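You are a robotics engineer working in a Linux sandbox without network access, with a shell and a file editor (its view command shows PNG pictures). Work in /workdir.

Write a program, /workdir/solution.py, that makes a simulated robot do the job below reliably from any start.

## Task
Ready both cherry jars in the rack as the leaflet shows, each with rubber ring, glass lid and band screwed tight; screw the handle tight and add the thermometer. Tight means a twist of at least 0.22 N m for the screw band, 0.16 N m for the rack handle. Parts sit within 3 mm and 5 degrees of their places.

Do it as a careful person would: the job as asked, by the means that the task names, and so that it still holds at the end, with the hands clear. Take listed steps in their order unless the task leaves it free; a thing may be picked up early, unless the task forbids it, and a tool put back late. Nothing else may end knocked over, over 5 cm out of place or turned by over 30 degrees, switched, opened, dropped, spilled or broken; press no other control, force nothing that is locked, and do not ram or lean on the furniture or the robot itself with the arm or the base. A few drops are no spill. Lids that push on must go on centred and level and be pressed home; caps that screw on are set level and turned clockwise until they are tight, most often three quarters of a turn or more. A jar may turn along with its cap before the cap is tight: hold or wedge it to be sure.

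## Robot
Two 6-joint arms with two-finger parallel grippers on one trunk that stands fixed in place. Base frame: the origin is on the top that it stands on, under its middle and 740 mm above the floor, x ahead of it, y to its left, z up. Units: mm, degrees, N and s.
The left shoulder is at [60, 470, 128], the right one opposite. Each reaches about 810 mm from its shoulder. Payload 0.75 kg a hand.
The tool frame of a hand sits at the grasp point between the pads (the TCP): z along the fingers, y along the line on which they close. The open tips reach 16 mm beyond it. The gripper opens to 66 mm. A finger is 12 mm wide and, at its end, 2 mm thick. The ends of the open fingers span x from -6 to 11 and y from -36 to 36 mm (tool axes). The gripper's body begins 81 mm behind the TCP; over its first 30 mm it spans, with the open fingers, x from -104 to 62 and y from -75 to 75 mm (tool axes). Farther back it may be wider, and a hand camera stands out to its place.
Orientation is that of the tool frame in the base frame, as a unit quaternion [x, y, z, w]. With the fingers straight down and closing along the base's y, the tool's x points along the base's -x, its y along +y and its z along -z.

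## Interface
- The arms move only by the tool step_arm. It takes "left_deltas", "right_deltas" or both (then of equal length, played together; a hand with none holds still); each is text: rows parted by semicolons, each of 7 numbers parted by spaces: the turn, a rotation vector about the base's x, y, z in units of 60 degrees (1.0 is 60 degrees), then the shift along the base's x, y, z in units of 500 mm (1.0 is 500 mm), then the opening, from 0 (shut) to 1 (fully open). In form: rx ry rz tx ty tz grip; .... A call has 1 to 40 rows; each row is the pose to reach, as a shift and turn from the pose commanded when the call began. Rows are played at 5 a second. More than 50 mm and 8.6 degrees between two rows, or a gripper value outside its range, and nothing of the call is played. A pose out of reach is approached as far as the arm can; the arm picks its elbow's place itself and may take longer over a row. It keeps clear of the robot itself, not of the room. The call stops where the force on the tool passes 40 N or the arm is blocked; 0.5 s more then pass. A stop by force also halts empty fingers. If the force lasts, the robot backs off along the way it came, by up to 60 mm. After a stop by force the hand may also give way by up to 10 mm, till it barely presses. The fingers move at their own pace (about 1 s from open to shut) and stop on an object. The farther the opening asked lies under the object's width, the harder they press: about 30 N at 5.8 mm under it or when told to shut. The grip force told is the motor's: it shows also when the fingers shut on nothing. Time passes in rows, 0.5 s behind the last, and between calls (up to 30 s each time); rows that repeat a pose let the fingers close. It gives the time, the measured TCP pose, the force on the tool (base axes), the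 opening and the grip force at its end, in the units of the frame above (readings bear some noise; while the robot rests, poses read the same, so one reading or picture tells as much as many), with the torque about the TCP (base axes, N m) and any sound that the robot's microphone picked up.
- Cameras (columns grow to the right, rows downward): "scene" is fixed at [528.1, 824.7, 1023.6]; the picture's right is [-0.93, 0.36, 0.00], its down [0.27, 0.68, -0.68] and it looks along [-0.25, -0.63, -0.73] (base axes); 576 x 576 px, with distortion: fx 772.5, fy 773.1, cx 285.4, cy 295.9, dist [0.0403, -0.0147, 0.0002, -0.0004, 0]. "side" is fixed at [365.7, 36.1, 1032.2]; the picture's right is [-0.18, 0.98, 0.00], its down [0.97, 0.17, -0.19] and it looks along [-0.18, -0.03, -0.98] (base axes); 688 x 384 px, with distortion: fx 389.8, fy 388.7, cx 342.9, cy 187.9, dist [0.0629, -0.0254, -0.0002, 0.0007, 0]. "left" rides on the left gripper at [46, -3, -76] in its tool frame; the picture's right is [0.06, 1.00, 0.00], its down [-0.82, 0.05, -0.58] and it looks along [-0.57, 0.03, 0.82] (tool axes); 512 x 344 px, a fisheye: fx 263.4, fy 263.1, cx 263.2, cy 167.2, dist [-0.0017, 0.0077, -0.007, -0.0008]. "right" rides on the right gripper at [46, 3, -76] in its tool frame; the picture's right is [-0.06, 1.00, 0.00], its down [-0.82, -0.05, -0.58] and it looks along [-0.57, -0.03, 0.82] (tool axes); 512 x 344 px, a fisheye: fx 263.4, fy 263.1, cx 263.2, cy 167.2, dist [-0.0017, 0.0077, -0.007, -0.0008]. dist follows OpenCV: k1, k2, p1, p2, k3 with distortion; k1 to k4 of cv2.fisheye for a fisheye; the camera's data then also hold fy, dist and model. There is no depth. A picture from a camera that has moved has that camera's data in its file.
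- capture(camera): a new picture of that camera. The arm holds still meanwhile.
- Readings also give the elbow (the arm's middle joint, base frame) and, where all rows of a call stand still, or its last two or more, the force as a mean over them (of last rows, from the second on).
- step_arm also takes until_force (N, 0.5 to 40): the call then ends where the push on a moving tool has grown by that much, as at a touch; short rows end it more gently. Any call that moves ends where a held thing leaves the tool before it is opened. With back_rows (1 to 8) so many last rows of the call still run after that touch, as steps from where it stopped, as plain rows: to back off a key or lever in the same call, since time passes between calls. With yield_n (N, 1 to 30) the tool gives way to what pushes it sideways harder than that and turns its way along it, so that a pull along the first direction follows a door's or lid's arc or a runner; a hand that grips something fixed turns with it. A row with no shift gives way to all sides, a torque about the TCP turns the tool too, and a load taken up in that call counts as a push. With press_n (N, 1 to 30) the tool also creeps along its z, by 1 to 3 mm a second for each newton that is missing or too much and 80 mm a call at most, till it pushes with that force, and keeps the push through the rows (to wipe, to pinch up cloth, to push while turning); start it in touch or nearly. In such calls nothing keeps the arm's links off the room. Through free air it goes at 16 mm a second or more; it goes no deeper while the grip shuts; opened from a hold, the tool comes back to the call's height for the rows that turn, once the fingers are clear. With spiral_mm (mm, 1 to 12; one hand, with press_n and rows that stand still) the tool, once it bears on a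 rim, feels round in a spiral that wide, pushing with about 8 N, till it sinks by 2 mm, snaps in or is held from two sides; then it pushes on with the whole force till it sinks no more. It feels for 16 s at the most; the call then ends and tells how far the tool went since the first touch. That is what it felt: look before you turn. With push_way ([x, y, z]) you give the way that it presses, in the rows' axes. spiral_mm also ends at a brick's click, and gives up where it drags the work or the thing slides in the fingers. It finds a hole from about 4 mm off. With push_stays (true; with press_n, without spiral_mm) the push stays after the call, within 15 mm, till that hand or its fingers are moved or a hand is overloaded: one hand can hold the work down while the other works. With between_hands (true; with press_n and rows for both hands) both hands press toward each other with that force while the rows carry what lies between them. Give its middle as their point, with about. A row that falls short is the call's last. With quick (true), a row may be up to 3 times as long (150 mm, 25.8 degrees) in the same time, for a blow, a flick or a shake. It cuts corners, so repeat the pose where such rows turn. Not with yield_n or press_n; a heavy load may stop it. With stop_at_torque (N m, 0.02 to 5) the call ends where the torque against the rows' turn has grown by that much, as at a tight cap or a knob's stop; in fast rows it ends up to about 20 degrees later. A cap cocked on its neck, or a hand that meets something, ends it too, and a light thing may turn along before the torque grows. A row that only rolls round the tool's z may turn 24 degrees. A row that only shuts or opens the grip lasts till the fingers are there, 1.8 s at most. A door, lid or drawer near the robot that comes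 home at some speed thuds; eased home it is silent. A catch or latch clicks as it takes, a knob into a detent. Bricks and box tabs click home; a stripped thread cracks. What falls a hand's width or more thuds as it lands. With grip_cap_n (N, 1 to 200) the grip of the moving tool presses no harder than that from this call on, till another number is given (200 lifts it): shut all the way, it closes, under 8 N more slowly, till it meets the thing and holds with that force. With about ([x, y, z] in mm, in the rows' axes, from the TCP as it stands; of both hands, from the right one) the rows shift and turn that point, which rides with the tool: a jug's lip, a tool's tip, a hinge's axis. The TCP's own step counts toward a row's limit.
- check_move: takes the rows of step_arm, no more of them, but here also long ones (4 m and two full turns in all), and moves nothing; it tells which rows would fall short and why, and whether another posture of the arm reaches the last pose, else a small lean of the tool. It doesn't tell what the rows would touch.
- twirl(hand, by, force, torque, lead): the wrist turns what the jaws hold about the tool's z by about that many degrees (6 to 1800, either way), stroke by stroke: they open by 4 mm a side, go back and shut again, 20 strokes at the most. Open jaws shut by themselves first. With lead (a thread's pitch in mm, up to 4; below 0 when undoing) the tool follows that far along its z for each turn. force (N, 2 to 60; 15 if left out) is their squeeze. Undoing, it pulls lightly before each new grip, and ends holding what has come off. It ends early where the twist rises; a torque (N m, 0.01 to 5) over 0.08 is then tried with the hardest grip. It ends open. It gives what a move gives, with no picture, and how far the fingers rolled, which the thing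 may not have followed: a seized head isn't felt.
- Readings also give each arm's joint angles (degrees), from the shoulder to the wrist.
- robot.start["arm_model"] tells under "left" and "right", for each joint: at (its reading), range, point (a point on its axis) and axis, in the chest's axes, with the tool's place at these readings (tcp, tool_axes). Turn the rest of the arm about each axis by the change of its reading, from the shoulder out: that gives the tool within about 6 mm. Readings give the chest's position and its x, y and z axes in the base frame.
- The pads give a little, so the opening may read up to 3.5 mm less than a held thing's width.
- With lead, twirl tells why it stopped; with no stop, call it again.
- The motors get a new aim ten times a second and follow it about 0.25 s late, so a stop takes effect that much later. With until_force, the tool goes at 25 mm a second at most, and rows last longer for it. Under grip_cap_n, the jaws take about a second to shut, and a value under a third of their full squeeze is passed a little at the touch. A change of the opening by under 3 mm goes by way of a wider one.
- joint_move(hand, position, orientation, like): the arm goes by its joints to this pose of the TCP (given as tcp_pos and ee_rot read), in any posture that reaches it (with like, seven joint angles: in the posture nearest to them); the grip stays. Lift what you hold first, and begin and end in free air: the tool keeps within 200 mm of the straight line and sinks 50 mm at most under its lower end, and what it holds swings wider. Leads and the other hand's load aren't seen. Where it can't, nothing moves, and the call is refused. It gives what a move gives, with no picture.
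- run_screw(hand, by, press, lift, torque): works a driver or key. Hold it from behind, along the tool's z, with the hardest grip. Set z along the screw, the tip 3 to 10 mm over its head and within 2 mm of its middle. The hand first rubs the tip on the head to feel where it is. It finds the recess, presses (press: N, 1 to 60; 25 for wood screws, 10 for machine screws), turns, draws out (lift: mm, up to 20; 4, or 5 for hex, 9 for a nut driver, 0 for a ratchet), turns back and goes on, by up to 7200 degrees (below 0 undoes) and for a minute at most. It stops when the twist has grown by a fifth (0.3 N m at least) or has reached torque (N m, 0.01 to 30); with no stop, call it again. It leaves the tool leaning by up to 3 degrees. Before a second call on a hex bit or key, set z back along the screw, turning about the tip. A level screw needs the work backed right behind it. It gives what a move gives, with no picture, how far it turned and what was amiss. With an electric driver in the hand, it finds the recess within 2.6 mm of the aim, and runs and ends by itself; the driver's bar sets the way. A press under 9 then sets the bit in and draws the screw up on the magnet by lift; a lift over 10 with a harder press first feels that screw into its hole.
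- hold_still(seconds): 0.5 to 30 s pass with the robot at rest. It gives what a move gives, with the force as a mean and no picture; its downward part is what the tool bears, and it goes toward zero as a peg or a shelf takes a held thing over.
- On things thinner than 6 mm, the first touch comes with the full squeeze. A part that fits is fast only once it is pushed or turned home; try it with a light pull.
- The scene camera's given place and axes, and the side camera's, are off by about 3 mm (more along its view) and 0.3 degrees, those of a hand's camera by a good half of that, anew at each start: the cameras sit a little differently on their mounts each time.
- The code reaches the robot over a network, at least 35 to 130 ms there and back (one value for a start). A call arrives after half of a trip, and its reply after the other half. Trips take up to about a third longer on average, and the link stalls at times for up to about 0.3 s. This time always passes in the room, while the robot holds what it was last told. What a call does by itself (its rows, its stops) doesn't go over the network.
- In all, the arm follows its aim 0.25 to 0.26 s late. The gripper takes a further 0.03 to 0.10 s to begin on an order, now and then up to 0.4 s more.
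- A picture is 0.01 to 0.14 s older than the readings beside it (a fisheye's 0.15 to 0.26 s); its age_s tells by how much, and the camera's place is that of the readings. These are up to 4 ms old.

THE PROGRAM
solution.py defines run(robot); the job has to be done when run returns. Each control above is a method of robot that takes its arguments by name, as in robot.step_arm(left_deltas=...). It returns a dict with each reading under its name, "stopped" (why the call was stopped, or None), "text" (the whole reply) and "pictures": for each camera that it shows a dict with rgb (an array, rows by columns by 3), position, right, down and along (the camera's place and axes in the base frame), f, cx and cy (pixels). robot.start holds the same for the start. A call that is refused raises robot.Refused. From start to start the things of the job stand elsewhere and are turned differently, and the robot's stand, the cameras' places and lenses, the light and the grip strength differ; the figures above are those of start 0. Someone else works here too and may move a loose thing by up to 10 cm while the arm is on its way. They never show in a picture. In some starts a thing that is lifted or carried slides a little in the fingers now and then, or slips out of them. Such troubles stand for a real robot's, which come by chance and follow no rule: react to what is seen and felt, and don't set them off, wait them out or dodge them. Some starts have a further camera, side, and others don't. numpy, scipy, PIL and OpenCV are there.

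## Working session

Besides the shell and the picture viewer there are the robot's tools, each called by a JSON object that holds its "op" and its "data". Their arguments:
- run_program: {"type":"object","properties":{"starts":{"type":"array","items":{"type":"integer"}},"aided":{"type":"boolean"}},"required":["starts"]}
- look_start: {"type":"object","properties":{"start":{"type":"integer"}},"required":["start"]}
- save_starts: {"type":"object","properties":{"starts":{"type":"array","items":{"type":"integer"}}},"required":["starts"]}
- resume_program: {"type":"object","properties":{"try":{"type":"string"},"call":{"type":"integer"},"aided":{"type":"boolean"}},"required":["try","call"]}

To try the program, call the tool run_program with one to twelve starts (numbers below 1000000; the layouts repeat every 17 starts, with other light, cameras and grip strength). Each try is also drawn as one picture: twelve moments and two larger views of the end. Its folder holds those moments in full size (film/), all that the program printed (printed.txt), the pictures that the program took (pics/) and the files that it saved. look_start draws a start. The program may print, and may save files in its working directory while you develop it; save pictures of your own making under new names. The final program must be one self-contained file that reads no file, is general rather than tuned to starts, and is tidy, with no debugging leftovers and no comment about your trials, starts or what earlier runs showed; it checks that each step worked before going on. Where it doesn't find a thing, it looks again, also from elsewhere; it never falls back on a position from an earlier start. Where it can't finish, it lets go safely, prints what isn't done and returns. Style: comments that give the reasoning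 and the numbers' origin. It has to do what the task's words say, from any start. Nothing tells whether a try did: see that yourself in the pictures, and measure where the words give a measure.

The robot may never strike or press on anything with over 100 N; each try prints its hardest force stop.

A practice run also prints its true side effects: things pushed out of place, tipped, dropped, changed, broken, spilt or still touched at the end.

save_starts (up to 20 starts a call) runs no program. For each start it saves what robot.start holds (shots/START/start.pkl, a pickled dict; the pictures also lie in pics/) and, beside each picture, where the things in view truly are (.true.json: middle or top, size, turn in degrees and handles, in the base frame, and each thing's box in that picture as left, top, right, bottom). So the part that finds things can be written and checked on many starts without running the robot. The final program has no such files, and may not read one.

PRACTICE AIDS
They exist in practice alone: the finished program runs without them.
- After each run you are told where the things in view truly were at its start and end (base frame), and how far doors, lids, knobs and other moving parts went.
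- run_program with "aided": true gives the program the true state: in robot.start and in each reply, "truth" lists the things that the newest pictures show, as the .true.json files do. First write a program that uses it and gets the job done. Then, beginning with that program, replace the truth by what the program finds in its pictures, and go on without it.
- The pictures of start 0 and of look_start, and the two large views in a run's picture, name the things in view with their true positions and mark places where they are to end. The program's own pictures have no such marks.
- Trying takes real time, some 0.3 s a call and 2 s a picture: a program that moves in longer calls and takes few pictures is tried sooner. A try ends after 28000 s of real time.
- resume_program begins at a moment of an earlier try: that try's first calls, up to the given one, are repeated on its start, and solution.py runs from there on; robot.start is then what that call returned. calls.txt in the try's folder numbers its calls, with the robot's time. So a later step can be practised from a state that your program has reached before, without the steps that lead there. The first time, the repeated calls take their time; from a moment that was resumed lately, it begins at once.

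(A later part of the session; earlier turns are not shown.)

```bash
cd /workdir && cat src/c_view.py src/d_calib.py src/e_parts.py
```

```text
# ---------------------------------------------------------------- pictures

# Colour mixes (R, G, B) in which a part stands out from the grey table and the wood.
CHANNELS = {"green": (-1, 1, 0), "orange": (1, -1.3, 0), "yellow": (0.5, 0.5, -1),
            "red": (1, -0.6, -0.4), "bright": (0.33, 0.34, 0.33)}


class View:
    """A picture of a hand camera, with the arm's state when it was taken."""

    def __init__(self, picture, arm):
        self.arm, self.q = arm, arm.q.copy()
        self.opening = arm.opening
        self.focal = np.array([picture["f"], picture["fy"]])
        self.centre = np.array([picture["cx"], picture["cy"]])
        self.dist = np.array(picture["dist"])[:4]
        self.shape = picture["rgb"].shape[:2]
        self.channels = {}
        self.place()
        # The table is grey: scaling by it takes out the light's colour and strength.
        rgb = picture["rgb"].astype(np.float32)
        top = rgb.max(2)
        grey = self.clear & (top > 60) & (top - rgb.min(2) < 0.2 * top)
        self.rgb = rgb * (150 / np.median(rgb[grey], axis=0) if grey.sum() > 500 else 1)

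    def place(self):
        """Set the camera's pose from the arm's calibration, and mask the fingers."""
        self.p, self.axes = self.arm.camera(self.q)
        self.tcp, self.tool = self.arm.pose(self.q)
        hidden = np.zeros(self.shape, np.uint8)
        # A finger's outline (tool frame; y from its pad outward), back to the picture's edge.
        outline = np.array([[19, 90, -24], [18, 20, -24], [9, 2, 15], [9, 0, 15], [-1, 0, 15],
                            [-14, 0, -60], [-14, 0, -110], [-14, 90, -110]], float)
        outline = np.vstack([np.linspace(a, b, 6) for a, b in zip(outline, outline[1:])])
        for side in (-1, 1):
            points = (outline + [0, self.opening / 2, 0]) * [1, side, 1]
            cv2.fillPoly(hidden, [np.int32(np.round(self.project(self.tcp + points @ self.tool.T)))], 1)
        self.clear = cv2.dilate(hidden, np.ones((7, 7), np.uint8)) == 0

    def stretch(self, angle):
        """The fisheye's image radius per unit of angle from its axis."""
        k, square = self.dist, angle * angle
        return 1 + square * (k[0] + square * (k[1] + square * (k[2] + square * k[3])))

    def project(self, points, pose=None):
        p, axes = pose or (self.p, self.axes)
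        v = (points - p) @ axes
        radius = np.hypot(v[..., 0], v[..., 1]) + 1e-9
        angle = np.minimum(np.arctan2(radius, v[..., 2]), 1.5)
        return v[..., :2] * (angle * self.stretch(angle) / radius)[..., None] * self.focal + self.centre

    def on_plane(self, pixels, z):
        """Where the rays of these pixels meet the level plane at height z."""
        xy = (pixels - self.centre) / self.focal
        radius = np.linalg.norm(xy, axis=-1) + 1e-9
        angle = radius
        for _ in range(5):
            angle = radius / self.stretch(angle)
        rays = np.concatenate([xy * (np.sin(angle) / radius)[..., None], np.cos(angle)[..., None]], -1) @ self.axes.T
        return self.p + rays * ((z - self.p[2]) / np.minimum(rays[..., 2], -1e-3))[..., None]

    def channel(self, name):
        if name not in self.channels:
            self.channels[name] = cv2.GaussianBlur(np.float32(self.rgb @ CHANNELS[name]), (0, 0), 0.8)
        return self.channels[name]

    def sample(self, name, pixels):
        return map_coordinates(self.channel(name), [pixels[..., 1], pixels[..., 0]], order=1, mode="nearest")

    def shows(self, pixels, fingers=False):
        """Which of these pixels lie in the picture, and beside the fingers unless those are meant."""
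        height, width = self.shape
        u, v = np.round(pixels[..., 0]).astype(int), np.round(pixels[..., 1]).astype(int)
        inside = (u > 2) & (u < width - 3) & (v > 2) & (v < height - 3)
        return inside if fingers else inside & self.clear[np.clip(v, 0, height - 1), np.clip(u, 0, width - 1)]

    def edges(self, name, pixels, normals, window, sign):
        """Steepest fall (sign 1), rise (-1) or either (0) of a channel within `window` pixels
        along each normal: its offset, and its slope per pixel (0 where there is none)."""
        steps = np.arange(-window - 0.5, window + 0.75, 0.5)
        profile = self.sample(name, pixels[:, None] + steps[:, None] * normals[:, None])
        slope = profile[:, :-2] - profile[:, 2:]
        slope = slope * sign if sign else abs(slope)
        k = np.clip(slope.argmax(1), 1, slope.shape[1] - 2)
        before, peak, after = (slope[np.arange(len(k)), k + i] for i in (-1, 0, 1))
        offset = steps[k + 1] + 0.25 * (before - after) / np.minimum(before - 2 * peak + after, -1e-6)
        real = (peak >= before) & (peak >= after)
        return np.where(real, offset, 0), np.where(real, peak, 0)

    def across(self, points, tangents):
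        """Pixels of points on a line, and the line's normals in the picture."""
        pixels = self.project(points)
        along = unit(self.project(points + 0.1 * tangents) - pixels)
        return pixels, np.stack([along[:, 1], -along[:, 0]], 1)

    def dark_spots(self):
        """Middles of the small, round, dark spots."""
        grey = self.channel("bright")
        around = cv2.morphologyEx(grey, cv2.MORPH_CLOSE, cv2.getStructuringElement(cv2.MORPH_ELLIPSE, (19, 19)))
        darkness = 1 - (grey + 4) / (around + 4)
        _, labels, stats, middles = cv2.connectedComponentsWithStats(np.uint8(darkness > 0.33))
        spots = []
        for label, (x, y, w, h, area) in enumerate(stats):
            corners = np.array([[x, y], [x + w, y + h], [x + w, y], [x, y + h]])
            if 4 <= area <= 260 and area > 0.58 * w * h and max(w, h) <= 2.3 * min(w, h) and self.shows(corners).all():
                box = np.s_[y - 2:y + h + 2, x - 2:x + w + 2]
                weight = np.clip(darkness[box] - 0.15, 0, None) * cv2.dilate(np.uint8(labels[box] == label), None)
                weight = np.minimum(weight, 0.8 * weight.max())
                spots.append([(weight * grid).sum() / weight.sum() for grid in np.mgrid[box][::-1]])
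        return np.array(spots).reshape(-1, 2)


def solve_robustly(residuals, x, prior, spread, rounds=3):
    """Gauss-Newton with a Gaussian prior. Residuals come in standard deviations; large ones
    count little (Cauchy weights). Gives the solution and its covariance."""
    for _ in range(rounds):
        r = residuals(x)
        jacobian = np.stack([(residuals(x + step) - r) / 1e-4 for step in np.diag(spread * 1e-4)], 1)
        weight = 1 / (1 + (r / 2) ** 2)
        normal = jacobian.T @ (jacobian * weight[:, None]) + np.eye(len(x))
        x = x - spread * np.linalg.solve(normal, jacobian.T @ (weight * r) + (x - prior) / spread)
    return x, np.linalg.inv(normal) * np.outer(spread, spread)


# ---------------------------------------------------------------- rack and calibration

# The rack's own frame: x along it, the origin under the stud.
RACK_FLOOR = 8.0
CUP_SPACING = 66.0
# Seven drain holes in each cup: one in the middle and six on a circle.
HOLES = np.array([[side * CUP_SPACING, 0, RACK_FLOOR] + radius * flat(k * 60 * DEG)
                  for side in (1, -1) for k, radius in enumerate([0] + [18.15] * 6)])


def on_rack(rack, points):
    """Points of the rack's frame in the base frame; rack is (x, y, bearing)."""
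    return np.asarray(points, float) @ spin(UP * rack[2]).T + at_height(rack, 0)


def holes_near(view, rack, reach):
    """Match the view's dark spots to holes that lie within `reach` mm of where `rack` puts them:
    (holes' numbers, their pixels, their common offset), or None."""
    pixels = view.dark_spots()
    offsets = (view.on_plane(pixels, RACK_FLOOR)[:, None] - on_rack(rack, HOLES))[..., :2] @ [1, 1j]
    best = max(offsets[abs(offsets) < reach], key=lambda offset: np.exp(-abs(offsets - offset) ** 2 / 4).sum(), default=None)
    if best is None:
        return None
    spots, numbers = np.nonzero(abs(offsets - best) < 2.5)
    mean = offsets[spots, numbers].mean()
    return (numbers, pixels[spots], np.array([mean.real, mean.imag, 0])) if len(spots) >= 5 else None


def match_holes(view, known=None):
    """Find the rack by its holes, wherever it stands: (rack, holes' numbers, their pixels).
    Both ends look alike: the rack is taken to point the same way as the `known` one."""
    pixels = view.dark_spots()
    spots = view.on_plane(pixels, RACK_FLOOR)[:, :2] @ [1, 1j]
    model = HOLES[:, :2] @ [1, 1j]
    best, found = 7.5, None   # more than one cup's worth of holes
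    # Try each pair of spots as the cups' middles; an uncalibrated camera misjudges size by 15 %.
    for i, j in zip(*np.nonzero(np.triu(abs(abs(spots[:, None] - spots) / (2 * CUP_SPACING) - 1) < 0.15))):
        scale = (spots[i] - spots[j]) / (2 * CUP_SPACING)
        if known is not None and np.cos(np.angle(scale) - known[2]) < 0:
            scale = -scale
        middle = (spots[i] + spots[j]) / 2
        gaps = abs((middle + scale * model)[:, None] - spots)
        score = np.exp(-(gaps.min(1) / 3.5) ** 2).sum()
        if score > best:
            numbers = np.nonzero(gaps.min(1) < 4)[0]
            best = score
            found = np.array([middle.real, middle.imag, np.angle(scale)]), numbers, pixels[gaps.argmin(1)[numbers]]
    return found


def finger_lines():
    """Points and tangents (tool frame) on three edges of each fully open finger."""
    half = FULL_OPEN / 2
    lines = [((-2, half, 10), (-8.6, half, -28), 16), ((6.5, half, 15), (1.5, half, 15), 5),
             ((9.7, half + 3.8, 11), (15.4, half + 16.7, -17.8), 16)]
    points = [np.linspace(a, b, n) * [1, side, 1] for a, b, n in lines for side in (1, -1)]
    return np.vstack(points), np.vstack([np.tile(unit(p[-1] - p[0]), (len(p), 1)) for p in points])


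def fit_mount(arm, views):
    """How the camera is shifted on its mount, from the outline of the open fingers."""
    points, tangents = finger_lines()
    for window in (12, 6, 3, 2):
        seen = []
        for view in views:
            view.place()
            world = view.tcp + points @ view.tool.T
            pixels, normals = view.across(world, tangents @ view.tool.T)
            offset, slope = view.edges("bright", pixels, normals, window, 0)
            keep = slope > 12
            seen.append((view, world[keep], (pixels + offset[:, None] * normals)[keep], normals[keep]))
        now = arm.errors[9:12].copy()

        def residuals(shift):
            return np.hstack([((view.project(world - view.tool @ (shift - now)) - pixels) * normals).sum(1)
                              for view, world, pixels, normals in seen]) / (0.2 * window)

        arm.errors[9:12] = solve_robustly(residuals, now, np.zeros(3), ERROR_SPREAD[9:12])[0]
    return arm.errors[9:12].copy()


def calibrate(arms, mounts, sightings, rack):
    """Fit the arms' errors and the rack's place to all sightings of its holes.
    Gives the rack and the mean pixel error of each sighting."""
    prior = np.r_[np.hstack([np.r_[np.zeros(9), mounts.get(arm, np.zeros(3)), np.zeros(3)] for arm in arms]), rack]
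    spread = np.r_[np.tile(np.r_[ERROR_SPREAD[:9], [0.4] * 3, ERROR_SPREAD[12:]], len(arms)), 50, 50, 0.3]
    known = {}

    def misses(x):
        holes = on_rack(x[-3:], HOLES)
        result = []
        for view, numbers, pixels in sightings:
            errors = x[15 * arms.index(view.arm):][:15]
            key = (id(view), errors.tobytes())
            if key not in known:
                known[key] = view.arm.camera(view.q, errors)
            result.append(view.project(holes[numbers], known[key]) - pixels)
        return result

    x = np.r_[np.hstack([arm.errors for arm in arms]), rack]
    for noise in (10, 2, 0.4):
        x = solve_robustly(lambda y: np.vstack(misses(y)).ravel() / noise, x, prior, spread, 2)[0]
    for k, arm in enumerate(arms):
        arm.errors = x[15 * k:15 * k + 15]
    return x[-3:], [np.linalg.norm(m, axis=1).mean() for m in misses(x)]



# ---------------------------------------------------------------- parts

# A cylindrical wall of a part, between two heights over its foot. Going outward across its
# outline, the colour channel falls (sign 1) or rises (-1) by at least `step` a pixel.
Wall = namedtuple("Wall", "radius low high bore channel sign step")
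# face, tint: on this circle (radius, height) the colour's (R, G, B, 1) times tint is positive.
# rest: height of the foot where the part waits. pinch: the point of the pads (tool frame) that
# takes the part at the height `waist`, where it is `width` wide; squeeze: with so many newtons.
# seat: height of the foot in the rack. entry: how far over that it first meets what it goes
# onto or into. stem: further walls that show how a long part hangs in the fingers.
Kind = namedtuple("Kind", "name count radius height walls face tint rest pinch waist width squeeze seat entry stem",
                  defaults=[0] * 7 + [[]])

REDDISH = (1, -1.7, 0, 0)
ANY_COLOUR = (0, 0, 0, 1)
# The glass is too faint to measure, but the juice shows sharply through the neck's bore.
JAR = Kind("jar", 2, 29, 106, [Wall(14.9, 91.5, 106, True, "bright", -1, 12)],
           (4, 98), REDDISH, 0, (3.5, 0, 8), 91, 46.6, 200, 8, 20)
RING = Kind("rubber ring", 2, 23.8, 3, [Wall(23.85, 0, 3, False, "orange", 1, 6), Wall(19.05, 0, 3, True, "orange", -1, 6)],
            (21, 2), REDDISH, 16.5, (4, 0, 12.5), 1.5, 47, 12, 104.5, 10)
LID = Kind("glass lid", 2, 23.5, 12.5, [Wall(23.5, 11, 11, False, "green", 1, 1.5)],
           (15, 12), (-1.05, 1, 0, 0), 0, (4, 0, 12), 7, 46.8, 20, 108, 7)
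# The band's sides mirror the table, so only its flat top is used.
BAND = Kind("screw band", 2, 26.7, 28.3, [Wall(26.5, 27.2, 27.2, False, "yellow", 1, 6), Wall(17.7, 28.3, 28.3, True, "yellow", -1, 6)],
            (21.5, 28), (0, 0.8, -1, 0), 0, (1.5, 0, 7), 22, 53.4, 200, 100.5, 20)
HANDLE = Kind("rack handle", 1, 15.5, 163, [Wall(15.45, 141, 161, False, "bright", -1, 8)],
              (8, 160), (-1, -1, -1, 270), 6, (1.5, 0, 4), 151, 31, 200, 17, 8,
              [Wall(7.7, 0, 36, False, "bright", 0, 4)])
THERMOMETER = Kind("thermometer", 1, 7.7, 152, [Wall(7.7, 132, 151, False, "red", 1, 8)],
                   (3, 150), REDDISH, 6, (3.5, 0, 10), 145, 15.4, 20, 8, 36,
                   [Wall(6, 0, 47, False, "bright", 0, 4), Wall(6, 47, 120, False, "yellow", 1, 2)])
KINDS = JAR, RING, LID, BAND, HANDLE, THERMOMETER

# Marks on the rack: the dark mouth of the tube, the shaded side of the washer under the stud,
# and a jar with its ring on. Both of that jar's walls show through the lid as well.
TUBE = Kind("tube", 1, 9, 43.5, [Wall(6.75, 43.5, 43.5, True, "bright", -1, 10)], (3, 43.5), (-1, -1, -1, 200))
STUD = Kind("stud", 1, 9.2, 24, [Wall(9.2, 8, 11, False, "bright", -1, 4)], (3, 24), ANY_COLOUR)
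RINGED_JAR = JAR._replace(walls=[JAR.walls[0]._replace(step=6), Wall(23.7, 96.5, 99, False, "orange", 1, 2)], tint=ANY_COLOUR)

ROUND = np.array([flat(angle) for angle in np.arange(48) * 7.5 * DEG])


class Part:
    """A part's place: its foot and axis, and how much of its outline the pictures bore out."""

    def __init__(self, kind, foot, axis=UP, support=0.0):
        self.kind, self.foot, self.axis, self.support = kind, np.array(foot, float), axis, support

    def at(self, height):
        return self.foot + height * self.axis

    @property
    def top(self):
        return self.at(self.kind.height)

    @property
    def tilt(self):
        return angle_between(self.axis, UP)

    def into(self, p, axes):
        """The same part in the frame of a tool with this pose."""
        return Part(self.kind, (self.foot - p) @ axes, self.axis @ axes, self.support)

    def out_of(self, p, axes):
        return Part(self.kind, p + axes @ self.foot, axes @ self.axis, self.support)


def outline(part, view, walls):
    """For each wall, the points (part's frame) on the two rims that bound it in this view."""
    eye = (view.p - part.foot) @ swing(UP, part.axis)
    for wall in walls:
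        points = []
        for height, other in {(wall.high, wall.low), (wall.low, wall.high)}:
            rim = ROUND * wall.radius + height * UP
            if height == other:
                points.append(rim)
            elif wall.bore:   # the line of sight has to pass through the other rim as well
                beyond = eye + (rim - eye) * (other - eye[2]) / (height - eye[2])
                points.append(rim[np.hypot(beyond[:, 0], beyond[:, 1]) < wall.radius - 0.07 * abs(other - height)])
            else:             # the upper rim where the wall faces away, else the lower one
                points.append(rim[(((eye - rim) * ROUND).sum(1) > 0) == (height < other)])
        yield wall, np.vstack(points)


def measure(guess, views, shift=(4, 4, 1.5), tilt=0.01 * DEG, walls=None, windows=(9, 4, 2, 2)):
    """Fit a part's outline to the edges in these views. `shift` (mm, at its top) and `tilt`
    tell how far the guess may be off; `windows` how many pixels to search, round by round."""
    kind = guess.kind
    spread = np.r_[shift, tilt, tilt]

    def moved(x):
        axis = spin(np.r_[x[3:], 0]) @ guess.axis
        return Part(kind, guess.top + x[:3] - kind.height * axis, axis)

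    def placed(part, points):
        return part.foot + points @ swing(UP, part.axis).T

    x = np.zeros(5)
    for window in windows:
        part, seen, expected = moved(x), [], 0
        for view in views:
            found = []
            for wall, points in outline(part, view, walls or kind.walls):
                world = placed(part, points)
                pixels, normals = view.across(world, np.cross(world - part.foot, part.axis) / wall.radius)
                keep = view.shows(pixels)
                offset, slope = view.edges(wall.channel, pixels, normals, window, wall.sign)
                expected += keep.sum()
                keep &= slope > wall.step
                found.append((points[keep], (pixels + offset[:, None] * normals)[keep], normals[keep]))
            seen.append((view, *(np.vstack(column) for column in zip(*found))))

        def misses(y):
            there = moved(y)
            return np.hstack([((view.project(placed(there, points)) - pixels) * normals).sum(1)
                              for view, points, pixels, normals in seen])

        # Neighbouring edge points share their errors, hence the generous half pixel.
        x = solve_robustly(lambda y: misses(y) / (0.25 * window), x, np.zeros(5), spread, 2)[0]
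    part = moved(x)
    # An outline that is mostly hidden proves little: ask for a third of a full circle.
    part.support = (abs(misses(x)) < 1).sum() / max(expected, 16 * len(views))
    return part


def has_colour(part, view):
    pixels = view.project(part.at(part.kind.face[1]) + part.kind.face[0] * ROUND @ swing(UP, part.axis).T)
    u, v = np.round(pixels[view.shows(pixels)]).astype(int).T
    return len(u) > 8 and np.median(view.rgb[v, u] @ part.kind.tint[:3]) + part.kind.tint[3] > 0


def spot(view, kind, area, rest=None):
    """The parts of this kind that the view shows in `area`, the clearest first."""
    found = [measure(guess, [view], windows=(4, 2, 2))
             for guess in scan(view, kind, kind.rest if rest is None else rest, area) if has_colour(guess, view)]
    return sorted((part for part in found if part.support > 0.6), key=lambda part: -part.support)


def across_ribs(view, ring):
    """Bearing at right angles to the two ribs that show through a waiting ring."""
    x, y = np.meshgrid(*[np.arange(-15.0, 15.5, 0.5)] * 2)
    gy, gx = np.gradient(view.sample("bright", view.project(ring.foot + np.dstack([x, y, np.full(x.shape, -1.0)]))))
    return np.angle((((gx + 1j * gy) ** 2)[np.hypot(x, y) < 14]).sum()) / 2


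def scan(view, kind, rest, area):
    """Places in `area` (x0, y0, x1, y1) where the view shows something like the outline of a
    part whose foot is at height `rest`: a Hough transform on the planes of its rims."""
    pitch = 1.5
    grid = np.stack(np.meshgrid(np.arange(area[0], area[2], pitch), np.arange(area[1], area[3], pitch)), -1)
    score = np.zeros(grid.shape[:2], np.float32)
    for wall in kind.walls:
        reach = int(wall.radius / pitch) + 4
        dx, dy = np.meshgrid(*[np.arange(-reach, reach + 1) * pitch] * 2)
        distance = np.hypot(dx, dy) + 1e-6
        circle = np.exp(-((distance - wall.radius) / 2) ** 2)
        for height in {wall.low, wall.high}:
            pixels = view.project(np.dstack([grid, np.full(grid.shape[:2], rest + height)]))
            plan = cv2.remap(view.channel(wall.channel), np.float32(pixels), None, cv2.INTER_LINEAR)
            gy, gx = np.gradient(plan)
            weight = -wall.sign * view.shows(pixels) / (np.hypot(gx, gy) + wall.step)
            for gradient, way in ((gx, dx), (gy, dy)):
                score += cv2.filter2D(np.float32(gradient * weight), -1, np.float32(circle * way / distance / circle.sum()),
                                      borderType=cv2.BORDER_CONSTANT) / len(kind.walls)
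    peaks = np.argwhere((score > 0.2) & (score == cv2.dilate(score, np.ones((15, 15), np.uint8))))
    peaks = sorted(peaks, key=lambda peak: -score[tuple(peak)])[:12]
    return [Part(kind, at_height(grid[tuple(peak)], rest)) for peak in peaks]
```

```bash
cd /workdir && cat src/f_plan.py src/dev_log.py src/g_place.py
```

```text
# ---------------------------------------------------------------- room to move

SAFE_HEIGHT = 215.0   # an empty hand's TCP at this height clears the tallest part by 30 mm
AMPLE = 16.0          # more clearance than this is no better
# The gripper's body (tool frame; least and greatest x, y, z): the fingers' rail, and across
# it the camera and the paddle opposite. The task gives their spans.
BODY = np.array([[[-40, -75, -129], [40, 75, -81]], [[0, -25, -155], [62, 25, -70]], [[-104, -40, -135], [0, 40, -81]]])
WRIST_RADIUS = 45.0
FOREARM_RADIUS = 32.0


def shell(foot, radius, height, axis=UP):
    """Points on the wall and the top of a cylinder, as an obstacle."""
    ring = radius * ROUND[::3] @ swing(UP, axis).T
    wall = [foot + h * axis + ring for h in np.linspace(0, height, int(height / 20) + 2)[1:]]
    return np.vstack(wall + [foot + height * axis + share * ring[::2] for share in (0.2, 0.6)])


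def stand(arms):
    """The robot's own stand: the leaning post in the middle, and each arm's foot and motor box."""
    origin = np.zeros(3)
    shells = [shell(origin, 45, 55), shell(origin, 28, 95), shell(85 * UP, 20, 420, unit(np.array([-0.33, 0, 1])))]
    for arm in arms:
        foot = at_height(arm.shoulder, 0)
        shells += [shell(foot, 100, 20), shell(foot, 62, 150), shell(foot - [110, 0, 0], 55, 80)]
    return np.vstack(shells)


def leaflet(side):
    """The room to leave for the leaflet, a card 265 mm tall that leans back by 36 degrees. It
    stands beyond the parts, on the side (1: ahead, -1: behind) that the rack's tube is not on."""
    return np.array([[152 + side * (200 + 0.73 * z), y, z] for y in range(-330, 331, 30) for z in range(0, 276, 25)])


def arm_shell(arm, p, axes, opening):
    """Points on a hand and its forearm, as an obstacle to the other arm."""
    points = [shell(-130 * UP, WRIST_RADIUS, 120, -UP)]
    for low, high in BODY:
        grid = np.stack(np.meshgrid(*[np.linspace(a, b, int((b - a) / 20) + 2) for a, b in zip(low, high)]), -1).reshape(-1, 3)
        points.append(grid[((grid == low) | (grid == high)).any(1)])
    for back in np.arange(0, 100, 15):
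        half = 8.5 + min(0.2 * back, 9)
        points.append([[2.5 + x, side * (opening / 2 + y), TIP - back]
                       for x in (-half, half) for y in (0, 3 + 0.45 * back) for side in (1, -1)])
    wrist, forearm = arm.forearm(p, axes)
    return np.vstack([p + np.vstack(points) @ axes.T, shell(wrist, FOREARM_RADIUS, STRETCHED / 2, -forearm)])


def clearance(arm, poses, opening, load, cloud):
    """Least gap between the obstacle points and the forearm, hand and load, over these poses."""
    wrist, forearm = (np.array(column)[:, None] for column in zip(*(arm.forearm(*pose) for pose in poses)))
    behind = np.clip(((wrist - cloud) * forearm).sum(2, keepdims=True), 0, STRETCHED / 2)
    gap = np.linalg.norm(wrist - behind * forearm - cloud, axis=2).min() - FOREARM_RADIUS
    p, axes = (np.array(column) for column in zip(*poses))
    v = ((cloud - p[:, None]) @ axes).reshape(-1, 3)
    v = v[(np.hypot(v[:, 0], v[:, 1]) < 150) & (v[:, 2] > -290)]
    x, y, z = v.T
    back, beside = TIP - z, abs(y) - opening / 2
    # Each solid is given by its distances beyond its faces.
    solids = [(abs(x - 2.5) - 8.5 - np.minimum(0.2 * back, 9), -beside, 0.9 * (beside - 3 - 0.45 * back), -back, back - 100),
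              (np.hypot(x, y) - WRIST_RADIUS, abs(z + 190) - 60)]
    solids += [np.maximum(low - v, v - high).T for low, high in BODY]
    if load:
        along = (v - load.foot) @ load.axis
        across = np.linalg.norm(np.cross(v - load.foot, load.axis), axis=1)
        solids.append((across - load.kind.radius, -along, along - load.kind.height))
    return min(np.max(faces, axis=0).min(initial=gap) for faces in solids)


def stances(arm, point, hold, lean, heights, opening, load, cloud, headings=None):
    """Tool axes with which `hold` (tool frame) can stand at these heights over `point`:
    (merit, clearance, axes), the best first."""
    outward = bearing(point - arm.shoulder)
    found = []
    for heading in outward + np.arange(-150, 151, 10) * DEG if headings is None else headings:
        axes = pointing(heading, lean)
        poses = [(point + h * UP - axes @ hold, axes) for h in heights]
        if all(arm.reaches(*pose) for pose in poses):
            gap = clearance(arm, poses, opening, load, cloud)
            # Near its natural heading the arm is best calibrated and quickest.
            found.append((min(gap, AMPLE) - 1.5 * abs(wrap(heading - outward)), gap, axes))
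    return sorted(found, key=lambda stance: -stance[0])


def crossing(arm, corners, axes0, axes1, height, pace):
    """Poses for each leg of a way over these corners, no lower than `height` where the arm
    gets that high. The wrist rolls evenly, and never through its stop."""
    rolls = arm.roll_for(corners[0], axes0), arm.roll_for(corners[-1], axes1)
    leans = lean_of(axes0), lean_of(axes1)
    lengths = np.array([apart(a, b) + 1e-3 for a, b in zip(corners, corners[1:])])
    marks = np.r_[0, np.cumsum(lengths)] / lengths.sum()
    legs = []
    for a, b, begin, end in zip(corners, corners[1:], marks, marks[1:]):
        turn = (end - begin) * (abs(rolls[1] - rolls[0]) + abs(leans[1] - leans[0]))
        legs.append([])
        for t in np.r_[0, eased(max(np.linalg.norm(b - a) / pace, turn / (8 * DEG)))]:
            p, share = a + t * (b - a), begin + t * (end - begin)
            axes = pointing(bearing(p - arm.shoulder) + np.interp(share, (0, 1), rolls), np.interp(share, (0, 1), leans))
            z = max(height, np.interp(share, (0, 1), (corners[0][2], corners[-1][2])))
            legs[-1].append((at_height(p, min(z, arm.ceiling(p, axes))), axes))
    return legs


def route(arm, p, axes, cloud, pace, least_height):
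    """The shortest way to a pose that leaves ample room: up, across (round one corner if need
    be) and down. Gives the poses of the legs across."""
    here, axes0 = arm.pose()
    middle = (here + p) / 2
    detours = [[]] + [[at_height(centre + radius * way, middle[2])] for way in ROUND[::6]
                      for centre, radius in ((p, 90), (here, 90), (middle, 60), (middle, 150))]
    options = [(sum(map(apart, [here] + via, via + [p])) + 80 * len(via) + sum(max(height - end[2], 0) for end in (here, p)), via, height)
               for via in detours for height in np.arange(max(least_height, min(here[2], p[2])), 400, 20)]
    # No way can have more room than its ends have. A hand that is hemmed in may still rise.
    ends = [clearance(arm, [end], arm.opening, arm.load, cloud) for end in ((here + 20 * UP, axes0), (p, axes))]
    enough = min(AMPLE, min(ends) - 1)
    best, best_gap = None, min(3.0, enough - 1)
    for _, via, height in sorted(options, key=lambda option: option[0]):
        legs = crossing(arm, [here] + via + [p], axes0, axes, height, pace)
        poses = sum(legs, [])
        if not all(arm.reaches(*pose) for pose in poses):
            continue
        plumb = [(at_height(end, z), end_axes) for end, end_axes, top in ((here, axes0, poses[0][0]), (p, axes, poses[-1][0]))
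                 for z in np.arange(end[2] + 20, top[2], 30)]
        gap = clearance(arm, poses + plumb, arm.opening, arm.load, cloud)
        if gap > best_gap:
            best, best_gap = legs, gap + 1
            if gap >= enough:
                break
    if best is None:
        raise Trouble("the %s arm finds no free way" % arm.side)
    return best


def travel(arm, p, axes, cloud, least_height=0.0):
    # An open jar is carried slowly, so that the juice does not slop.
    pace = 16.0 if arm.load and arm.load.kind is JAR else 28.0
    legs = route(arm, p, axes, cloud, pace, least_height)
    if legs[0][0][0][2] > arm.pose()[0][2] + 3:
        arm.go(*legs[0][0], 0.6 * pace)
    for leg in legs:
        arm.follow(leg[1:])
    if legs[-1][-1][0][2] > p[2] + 1:
        arm.go(p, axes, 0.6 * pace)

# ---------------------------------------------------------------- DEV ONLY
import pickle, sys, os, time, traceback
np.set_printoptions(precision=2, suppress=True, linewidth=250)
LOG = []
TRUTH = []
_F = open('dev.txt', 'w') if os.path.basename(os.getcwd()) != 'workdir' else sys.stdout
NAMES = {'jar': 'open jar of cherries', 'thermometer': 'bottling thermometer'}
def dbg(*a):
    print(len(LOG) - 1, *[round(float(x), 2) if isinstance(x, (float, np.floating)) else x for x in a], file=_F, flush=True)
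def _truth(kind, p):
    T = [t for t in TRUTH if t['name'] == NAMES.get(kind.name, kind.name)]
    return min(T, key=lambda t: apart(t['centre'], p), default=None)
def truth_of(kind, p):
    t = _truth(kind, p)
    return t and (t['centre'], t['foot_top_z'], t['tilt'], t['yaw'])
def off_truth(part):
    t = _truth(part.kind, part.foot)
    return t and ('off', np.round(part.at(part.kind.height / 2) - t['centre'], 1), t['foot_top_z'], 'tilt', t['tilt'])
def show_truth():
    return ' | '.join('%s %s y%s t%s' % (t['name'][-6:], [int(v) for v in t['centre']], t['yaw'], t['tilt']) for t in TRUTH if abs(t['centre'][1]) < 190 and t['name'] not in ('leaflet', 'handle holder', 'ring board'))
class Logged:
    def __init__(s, r):
        s.r = r; s.start = r.start; s.Refused = r.Refused; LOG.append(('start', {}, r.start)); TRUTH[:] = r.start.get('truth') or []
    def __getattr__(s, n):
        def f(**k):
            o = getattr(s.r, n)(**k); LOG.append((n, k, o))
            if o.get('truth'): TRUTH[:] = o['truth']
            if 'text' in o and 'chest axes' in o['text']:
                extra = [l for l in o['text'].split('\n') if not l.startswith(('t:', 'left_', 'right_', 'chest ', 'left joints', 'right joints'))]
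                if extra or o['stopped']: dbg('TEXT', o['stopped'], extra)
            return o
        return f
STATE = {}
def dump():
    pickle.dump(LOG, open('log.pkl', 'wb'))
    job = STATE.get('job')
    if job: pickle.dump(({a.side: a.errors for a in job.arms}, job.rack), open('cal.pkl', 'wb'))
CHECK = {}
def checkpoint(job, name):
    dbg('#####', name, 't', next((o['t'] for n, k, o in LOG[::-1] if 't' in o), 0))
    CHECK[len(LOG) - 1] = pickle.dumps(dict(name=name, rack=job.rack, arms=[(a.errors, a.lead, a.asked_opening) for a in job.arms], fixtures=job.fixtures, boards=job.boards,
        loose=[(p.kind.name, p.foot, p.support) for p in job.loose], parts=[[k.name for k in p.parts] for p in job.places]))
    if _F is not sys.stdout: pickle.dump(CHECK, open('check.pkl', 'wb'))


# ---------------------------------------------------------------- the workplace

# Where things may stand (x0, y0, x1, y1): between the arms' feet and within their reach.
TABLE = (-130, -460, 430, 460)
# Viewpoints over an arm's half of the table (x, distance from the middle): the first ones
# cover it, the further ones look into its corners and behind tall things.
VIEWPOINTS = [(270, 110), (280, 230), (170, 320), (60, 240), (170, 170)]
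FURTHER_VIEWPOINTS = [(330, 330), (330, 170), (170, 60), (0, 200), (0, 300), (170, 240)]


class Place:
    """A place on the rack (in the rack's frame), and the parts fitted there so far."""

    def __init__(self, name, spot, mark=None):
        self.name, self.spot, self.parts, self.own_mark = name, np.array(spot, float), [], mark

    @property
    def mark(self):
        """What shows the place best. An empty cup has only its holes."""
        if not self.parts:
            return self.own_mark
        return RINGED_JAR if self.parts[-1] in (RING, LID) else self.parts[-1]


def plainly_shows(view, part):
    """Whether a part that stood there could not be overlooked in this view."""
    rim = part.top + 1.2 * part.kind.radius * ROUND
    return apart(view.p, part.top) < 0.7 * (view.p - part.top)[2] and view.shows(view.project(rim)).mean() > 0.8


def around(p, reach):
    return max(p[0] - reach, TABLE[0]), max(p[1] - reach, TABLE[1]), min(p[0] + reach, TABLE[2]), min(p[1] + reach, TABLE[3])


class Workplace:
    """What is known about the rack and the parts, and the looking that keeps it up to date."""

    def __init__(self, robot):
        self.arms = [Arm(robot, "left"), Arm(robot, "right")]
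        self.fixtures, self.boards = [stand(self.arms)], []
        self.rack = None
        self.cups = [Place("first cup", (CUP_SPACING, 0, 0)), Place("second cup", (-CUP_SPACING, 0, 0))]
        self.stud, self.tube = Place("stud", (0, 0, 0), STUD), Place("tube", (0, -43.3, 0), TUBE)
        self.places = self.cups + [self.stud, self.tube]
        self.loose = []     # parts seen beside the rack; their support adds up over the views
        self.views, self.sightings, self.mounts = [], [], {}

    def seated(self, place, kind):
        """A part of this kind as it belongs at a place."""
        return Part(kind, on_rack(self.rack, place.spot) + kind.seat * UP)

    def still_needed(self, kind):
        used = [place.parts.count(kind) for place in self.places] + [arm.load.kind is kind for arm in self.arms if arm.load]
        return kind.count - sum(used)

    def waiting(self, kind):
        """The best attested loose parts of a kind, as many as are still needed."""
        parts = sorted((part for part in self.loose if part.kind is kind), key=lambda part: -part.support)
        return parts[:self.still_needed(kind)]

    def missing(self):
        return [kind for kind in KINDS if len(self.waiting(kind)) < self.still_needed(kind)]

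    def obstacles(self, but=None):
        """Points on everything that stands about, but for one loose part or place."""
        shells = list(self.fixtures)
        parts = [part for kind in KINDS for part in self.waiting(kind) if part is not but]
        if self.rack is not None:
            shells += [shell(on_rack(self.rack, cup.spot), 36, 28) for cup in self.cups if cup is not but]
            for place in self.places:
                if place is not but:
                    parts += [self.seated(place, kind) for kind in place.parts + [TUBE] * (place is self.tube)]
        return np.vstack(shells + [shell(part.foot, part.kind.radius, part.kind.height, part.axis) for part in parts])

    def move(self, arm, p, axes, least_height=0.0):
        """Bring a hand to a pose. The other one leaves the middle of the table, unless it holds a jar."""
        other = self.arms[arm is self.arms[0]]
        if not other.holding:
            self.park(other)
        self.steer(arm, p, axes, least_height)

    def steer(self, arm, p, axes, least_height):
        other = self.arms[arm is self.arms[0]]
        travel(arm, p, axes, np.vstack([self.obstacles(), arm_shell(other, *other.pose(), other.opening)]), least_height)

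    def park(self, arm):
        p = np.array([260, 450 * arm.sign, 260.0])
        if apart(arm.pose()[0], p) > 30:
            self.steer(arm, p, pointing(0), SAFE_HEIGHT)

    def in_rack(self, part):
        x, y, _ = abs((part.foot - at_height(self.rack, 0)) @ spin(UP * self.rack[2]))
        return x < 108 and y < 56

    def notice(self, view):
        """Bring the list of loose parts up to date from a view."""
        area = around(view.p + 50 * flat(heading_of(view.tool)), 220)
        for kind in filter(self.still_needed, KINDS):
            seen = [part for part in spot(view, kind, area) if not self.in_rack(part)]
            for old in [part for part in self.loose if part.kind is kind]:
                new = min(seen, key=lambda part: apart(part.foot, old.foot), default=None)
                if new and apart(new.foot, old.foot) < 25:
                    seen.remove(new)
                    old.foot, old.support = new.foot, min(old.support + new.support, 2.5)
                elif plainly_shows(view, old):
                    old.support *= 0.25
            self.loose += seen
        self.loose = [part for part in self.loose if part.support > 0.2]

    def survey(self, arm, viewpoints, until=None):
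        """Look down from high over each viewpoint, or only until a kind is no longer missing."""
        for x, out in viewpoints:
            axes = pointing(-arm.sign * 90 * DEG, -15 * DEG)
            p = np.array([x, out * arm.sign, 245.0])
            if until and until not in self.missing():
                return
            if arm.reaches(p, axes) and clearance(arm, [(p, axes)], FULL_OPEN, None, self.obstacles()) > AMPLE:
                self.move(arm, p, axes, SAFE_HEIGHT)
                self.notice(arm.look())

    def sight_rack(self, arm, plan, least_height):
        """Take calibration pictures of the rack's holes. The plan's rows: turn from the arm's
        natural heading, lean, the camera's height, how far the rack lies off the plumb line."""
        for turn, lean, height, slant in plan:
            target = np.array([170.0, 0, 0]) if self.rack is None else at_height(self.rack, 0)
            heading = bearing(target - arm.shoulder) + turn * DEG
            axes = pointing(heading, lean * DEG)
            p = target + height * (UP - np.tan(slant * DEG) * flat(heading)) - axes @ arm.mount
            if not arm.reaches(p, axes) or clearance(arm, [(p, axes)], FULL_OPEN, None, self.obstacles()) < AMPLE:
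                dbg('skip', turn, p)
                continue
            self.move(arm, p, axes, least_height)
            view = arm.look()
            self.views.append(view)
            if arm not in self.mounts:
                self.mounts[arm] = fit_mount(arm, [view])
            match = match_holes(view, self.rack)
            dbg(arm.side, p, match and (match[0], len(match[1])))
            if match:
                self.rack = match[0] if self.rack is None else self.rack
                self.sightings.append((view, *match[1:]))
        self.mounts[arm] = fit_mount(arm, [view for view in self.views if view.arm is arm])
        self.refit()

    def refit(self):
        """Calibrate, leaving out sightings that the others contradict."""
        while self.sightings:
            self.rack, errors = calibrate(self.arms, self.mounts, self.sightings, self.rack)
            dbg('rack', self.rack[:2], self.rack[2] / DEG, np.array(errors))
            if max(errors) < 1.2:
                break
            del self.sightings[int(np.argmax(errors))]

    def find_tube(self):
        """Turn the rack's frame, and the holes' numbers with it, so that the tube is on its right."""
        for view, _, _ in self.sightings:
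            view.place()
        votes = [sum(has_colour(Part(TUBE, on_rack(self.rack, side * self.tube.spot)), view) for view, _, _ in self.sightings)
                 for side in (1, -1)]
        dbg('tube', votes)
        if votes[1] > votes[0]:
            self.rack = self.rack + [0, 0, np.pi]
            opposite = np.linalg.norm((HOLES[:, None] + HOLES)[..., :2], axis=2).argmin(1)
            self.sightings = [(view, opposite[numbers], pixels) for view, numbers, pixels in self.sightings]

    def get_bearings(self):
        """Calibrate both arms and find the parts: first from over everything, then from closer."""
        for arm in self.arms:
            self.park(arm)
        for arm in self.arms:
            self.sight_rack(arm, [(0, 5, 310, 30), (-70, 10, 295, 22), (-30, -5, 300, 18), (0, 20, 290, 38),
                                  (30, -5, 300, 18), (70, 10, 295, 22)], SAFE_HEIGHT)
            if self.rack is None:
                raise Trouble("the rack is not to be seen")
            self.survey(arm, VIEWPOINTS)
        self.find_tube()
        self.fixtures.append(leaflet(np.sign(-np.sin(self.rack[2]))))
        for kind in KINDS:
            for arm in self.arms:
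                self.survey(arm, FURTHER_VIEWPOINTS, kind)
        # The block that handle and thermometer stand in, and the board that the rings lie on.
        self.fixtures += [shell(at_height(part.foot, 0), 42, 40) for part in self.waiting(HANDLE) + self.waiting(THERMOMETER)]
        self.boards = [shell(at_height(part.foot, 0), 48, 17) for part in self.waiting(RING)]
        for arm in self.arms[::-1]:
            self.sight_rack(arm, [(-60, 5, 240, 20), (-20, 15, 210, 30), (0, 0, 220, 15), (20, 15, 210, 30), (60, 5, 240, 20)], 0)
        for part in self.loose: dbg(part.kind.name, part.foot, part.support, off_truth(part))

    def locate(self, view, place, least=0.55):
        """The foot of a place's axis as this view shows it, or None."""
        guess, mark = on_rack(self.rack, place.spot), place.mark
        if mark is None:
            match = holes_near(view, self.rack, 8)
            dbg('locate holes', match and (len(match[0]), match[2]))
            return guess + match[2] if match else None
        if mark is STUD:
            # Little shows of the stud, so let the tube beside it tell where to look.
            tube = self.locate(view, self.tube)
            if tube is None:
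                return None
            guess += tube - on_rack(self.rack, self.tube.spot)
            part = measure(Part(STUD, guess), [view], shift=(1.5, 1.5, 0.05), windows=(3, 2, 2))
            dbg('locate stud', part.foot - guess, part.support)
            return part.foot if part.support > 0.3 else guess
        part = measure(self.seated(place, mark), [view], shift=(4, 4, 0.3 if mark is TUBE else 1.5))
        dbg('locate', mark.name, part.foot - guess - mark.seat * UP, part.support, off_truth(part))
        if part.support < least:
            part = next(iter(spot(view, mark, around(guess, 25), mark.seat)), part)
            dbg('   again', part.foot - guess - mark.seat * UP, part.support)
        return part.foot - mark.seat * UP if part.support >= least and has_colour(part, view) else None

    def sight(self, arm, place, p, axes):
        """Look at a place from this pose, and from higher ones if need be. The rack is then
        taken to stand where this hand sees it. Gives the foot of the place's axis."""
        for higher in (0, 25, 50):
            self.move(arm, at_height(p, min(p[2] + higher, arm.ceiling(p, axes))), axes)
            found = self.locate(arm.look(), place)
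            if found is not None:
                self.rack = self.rack + at_height(found - on_rack(self.rack, place.spot), 0)
                return found
        raise Trouble("the %s is not where it was" % place.name)
```

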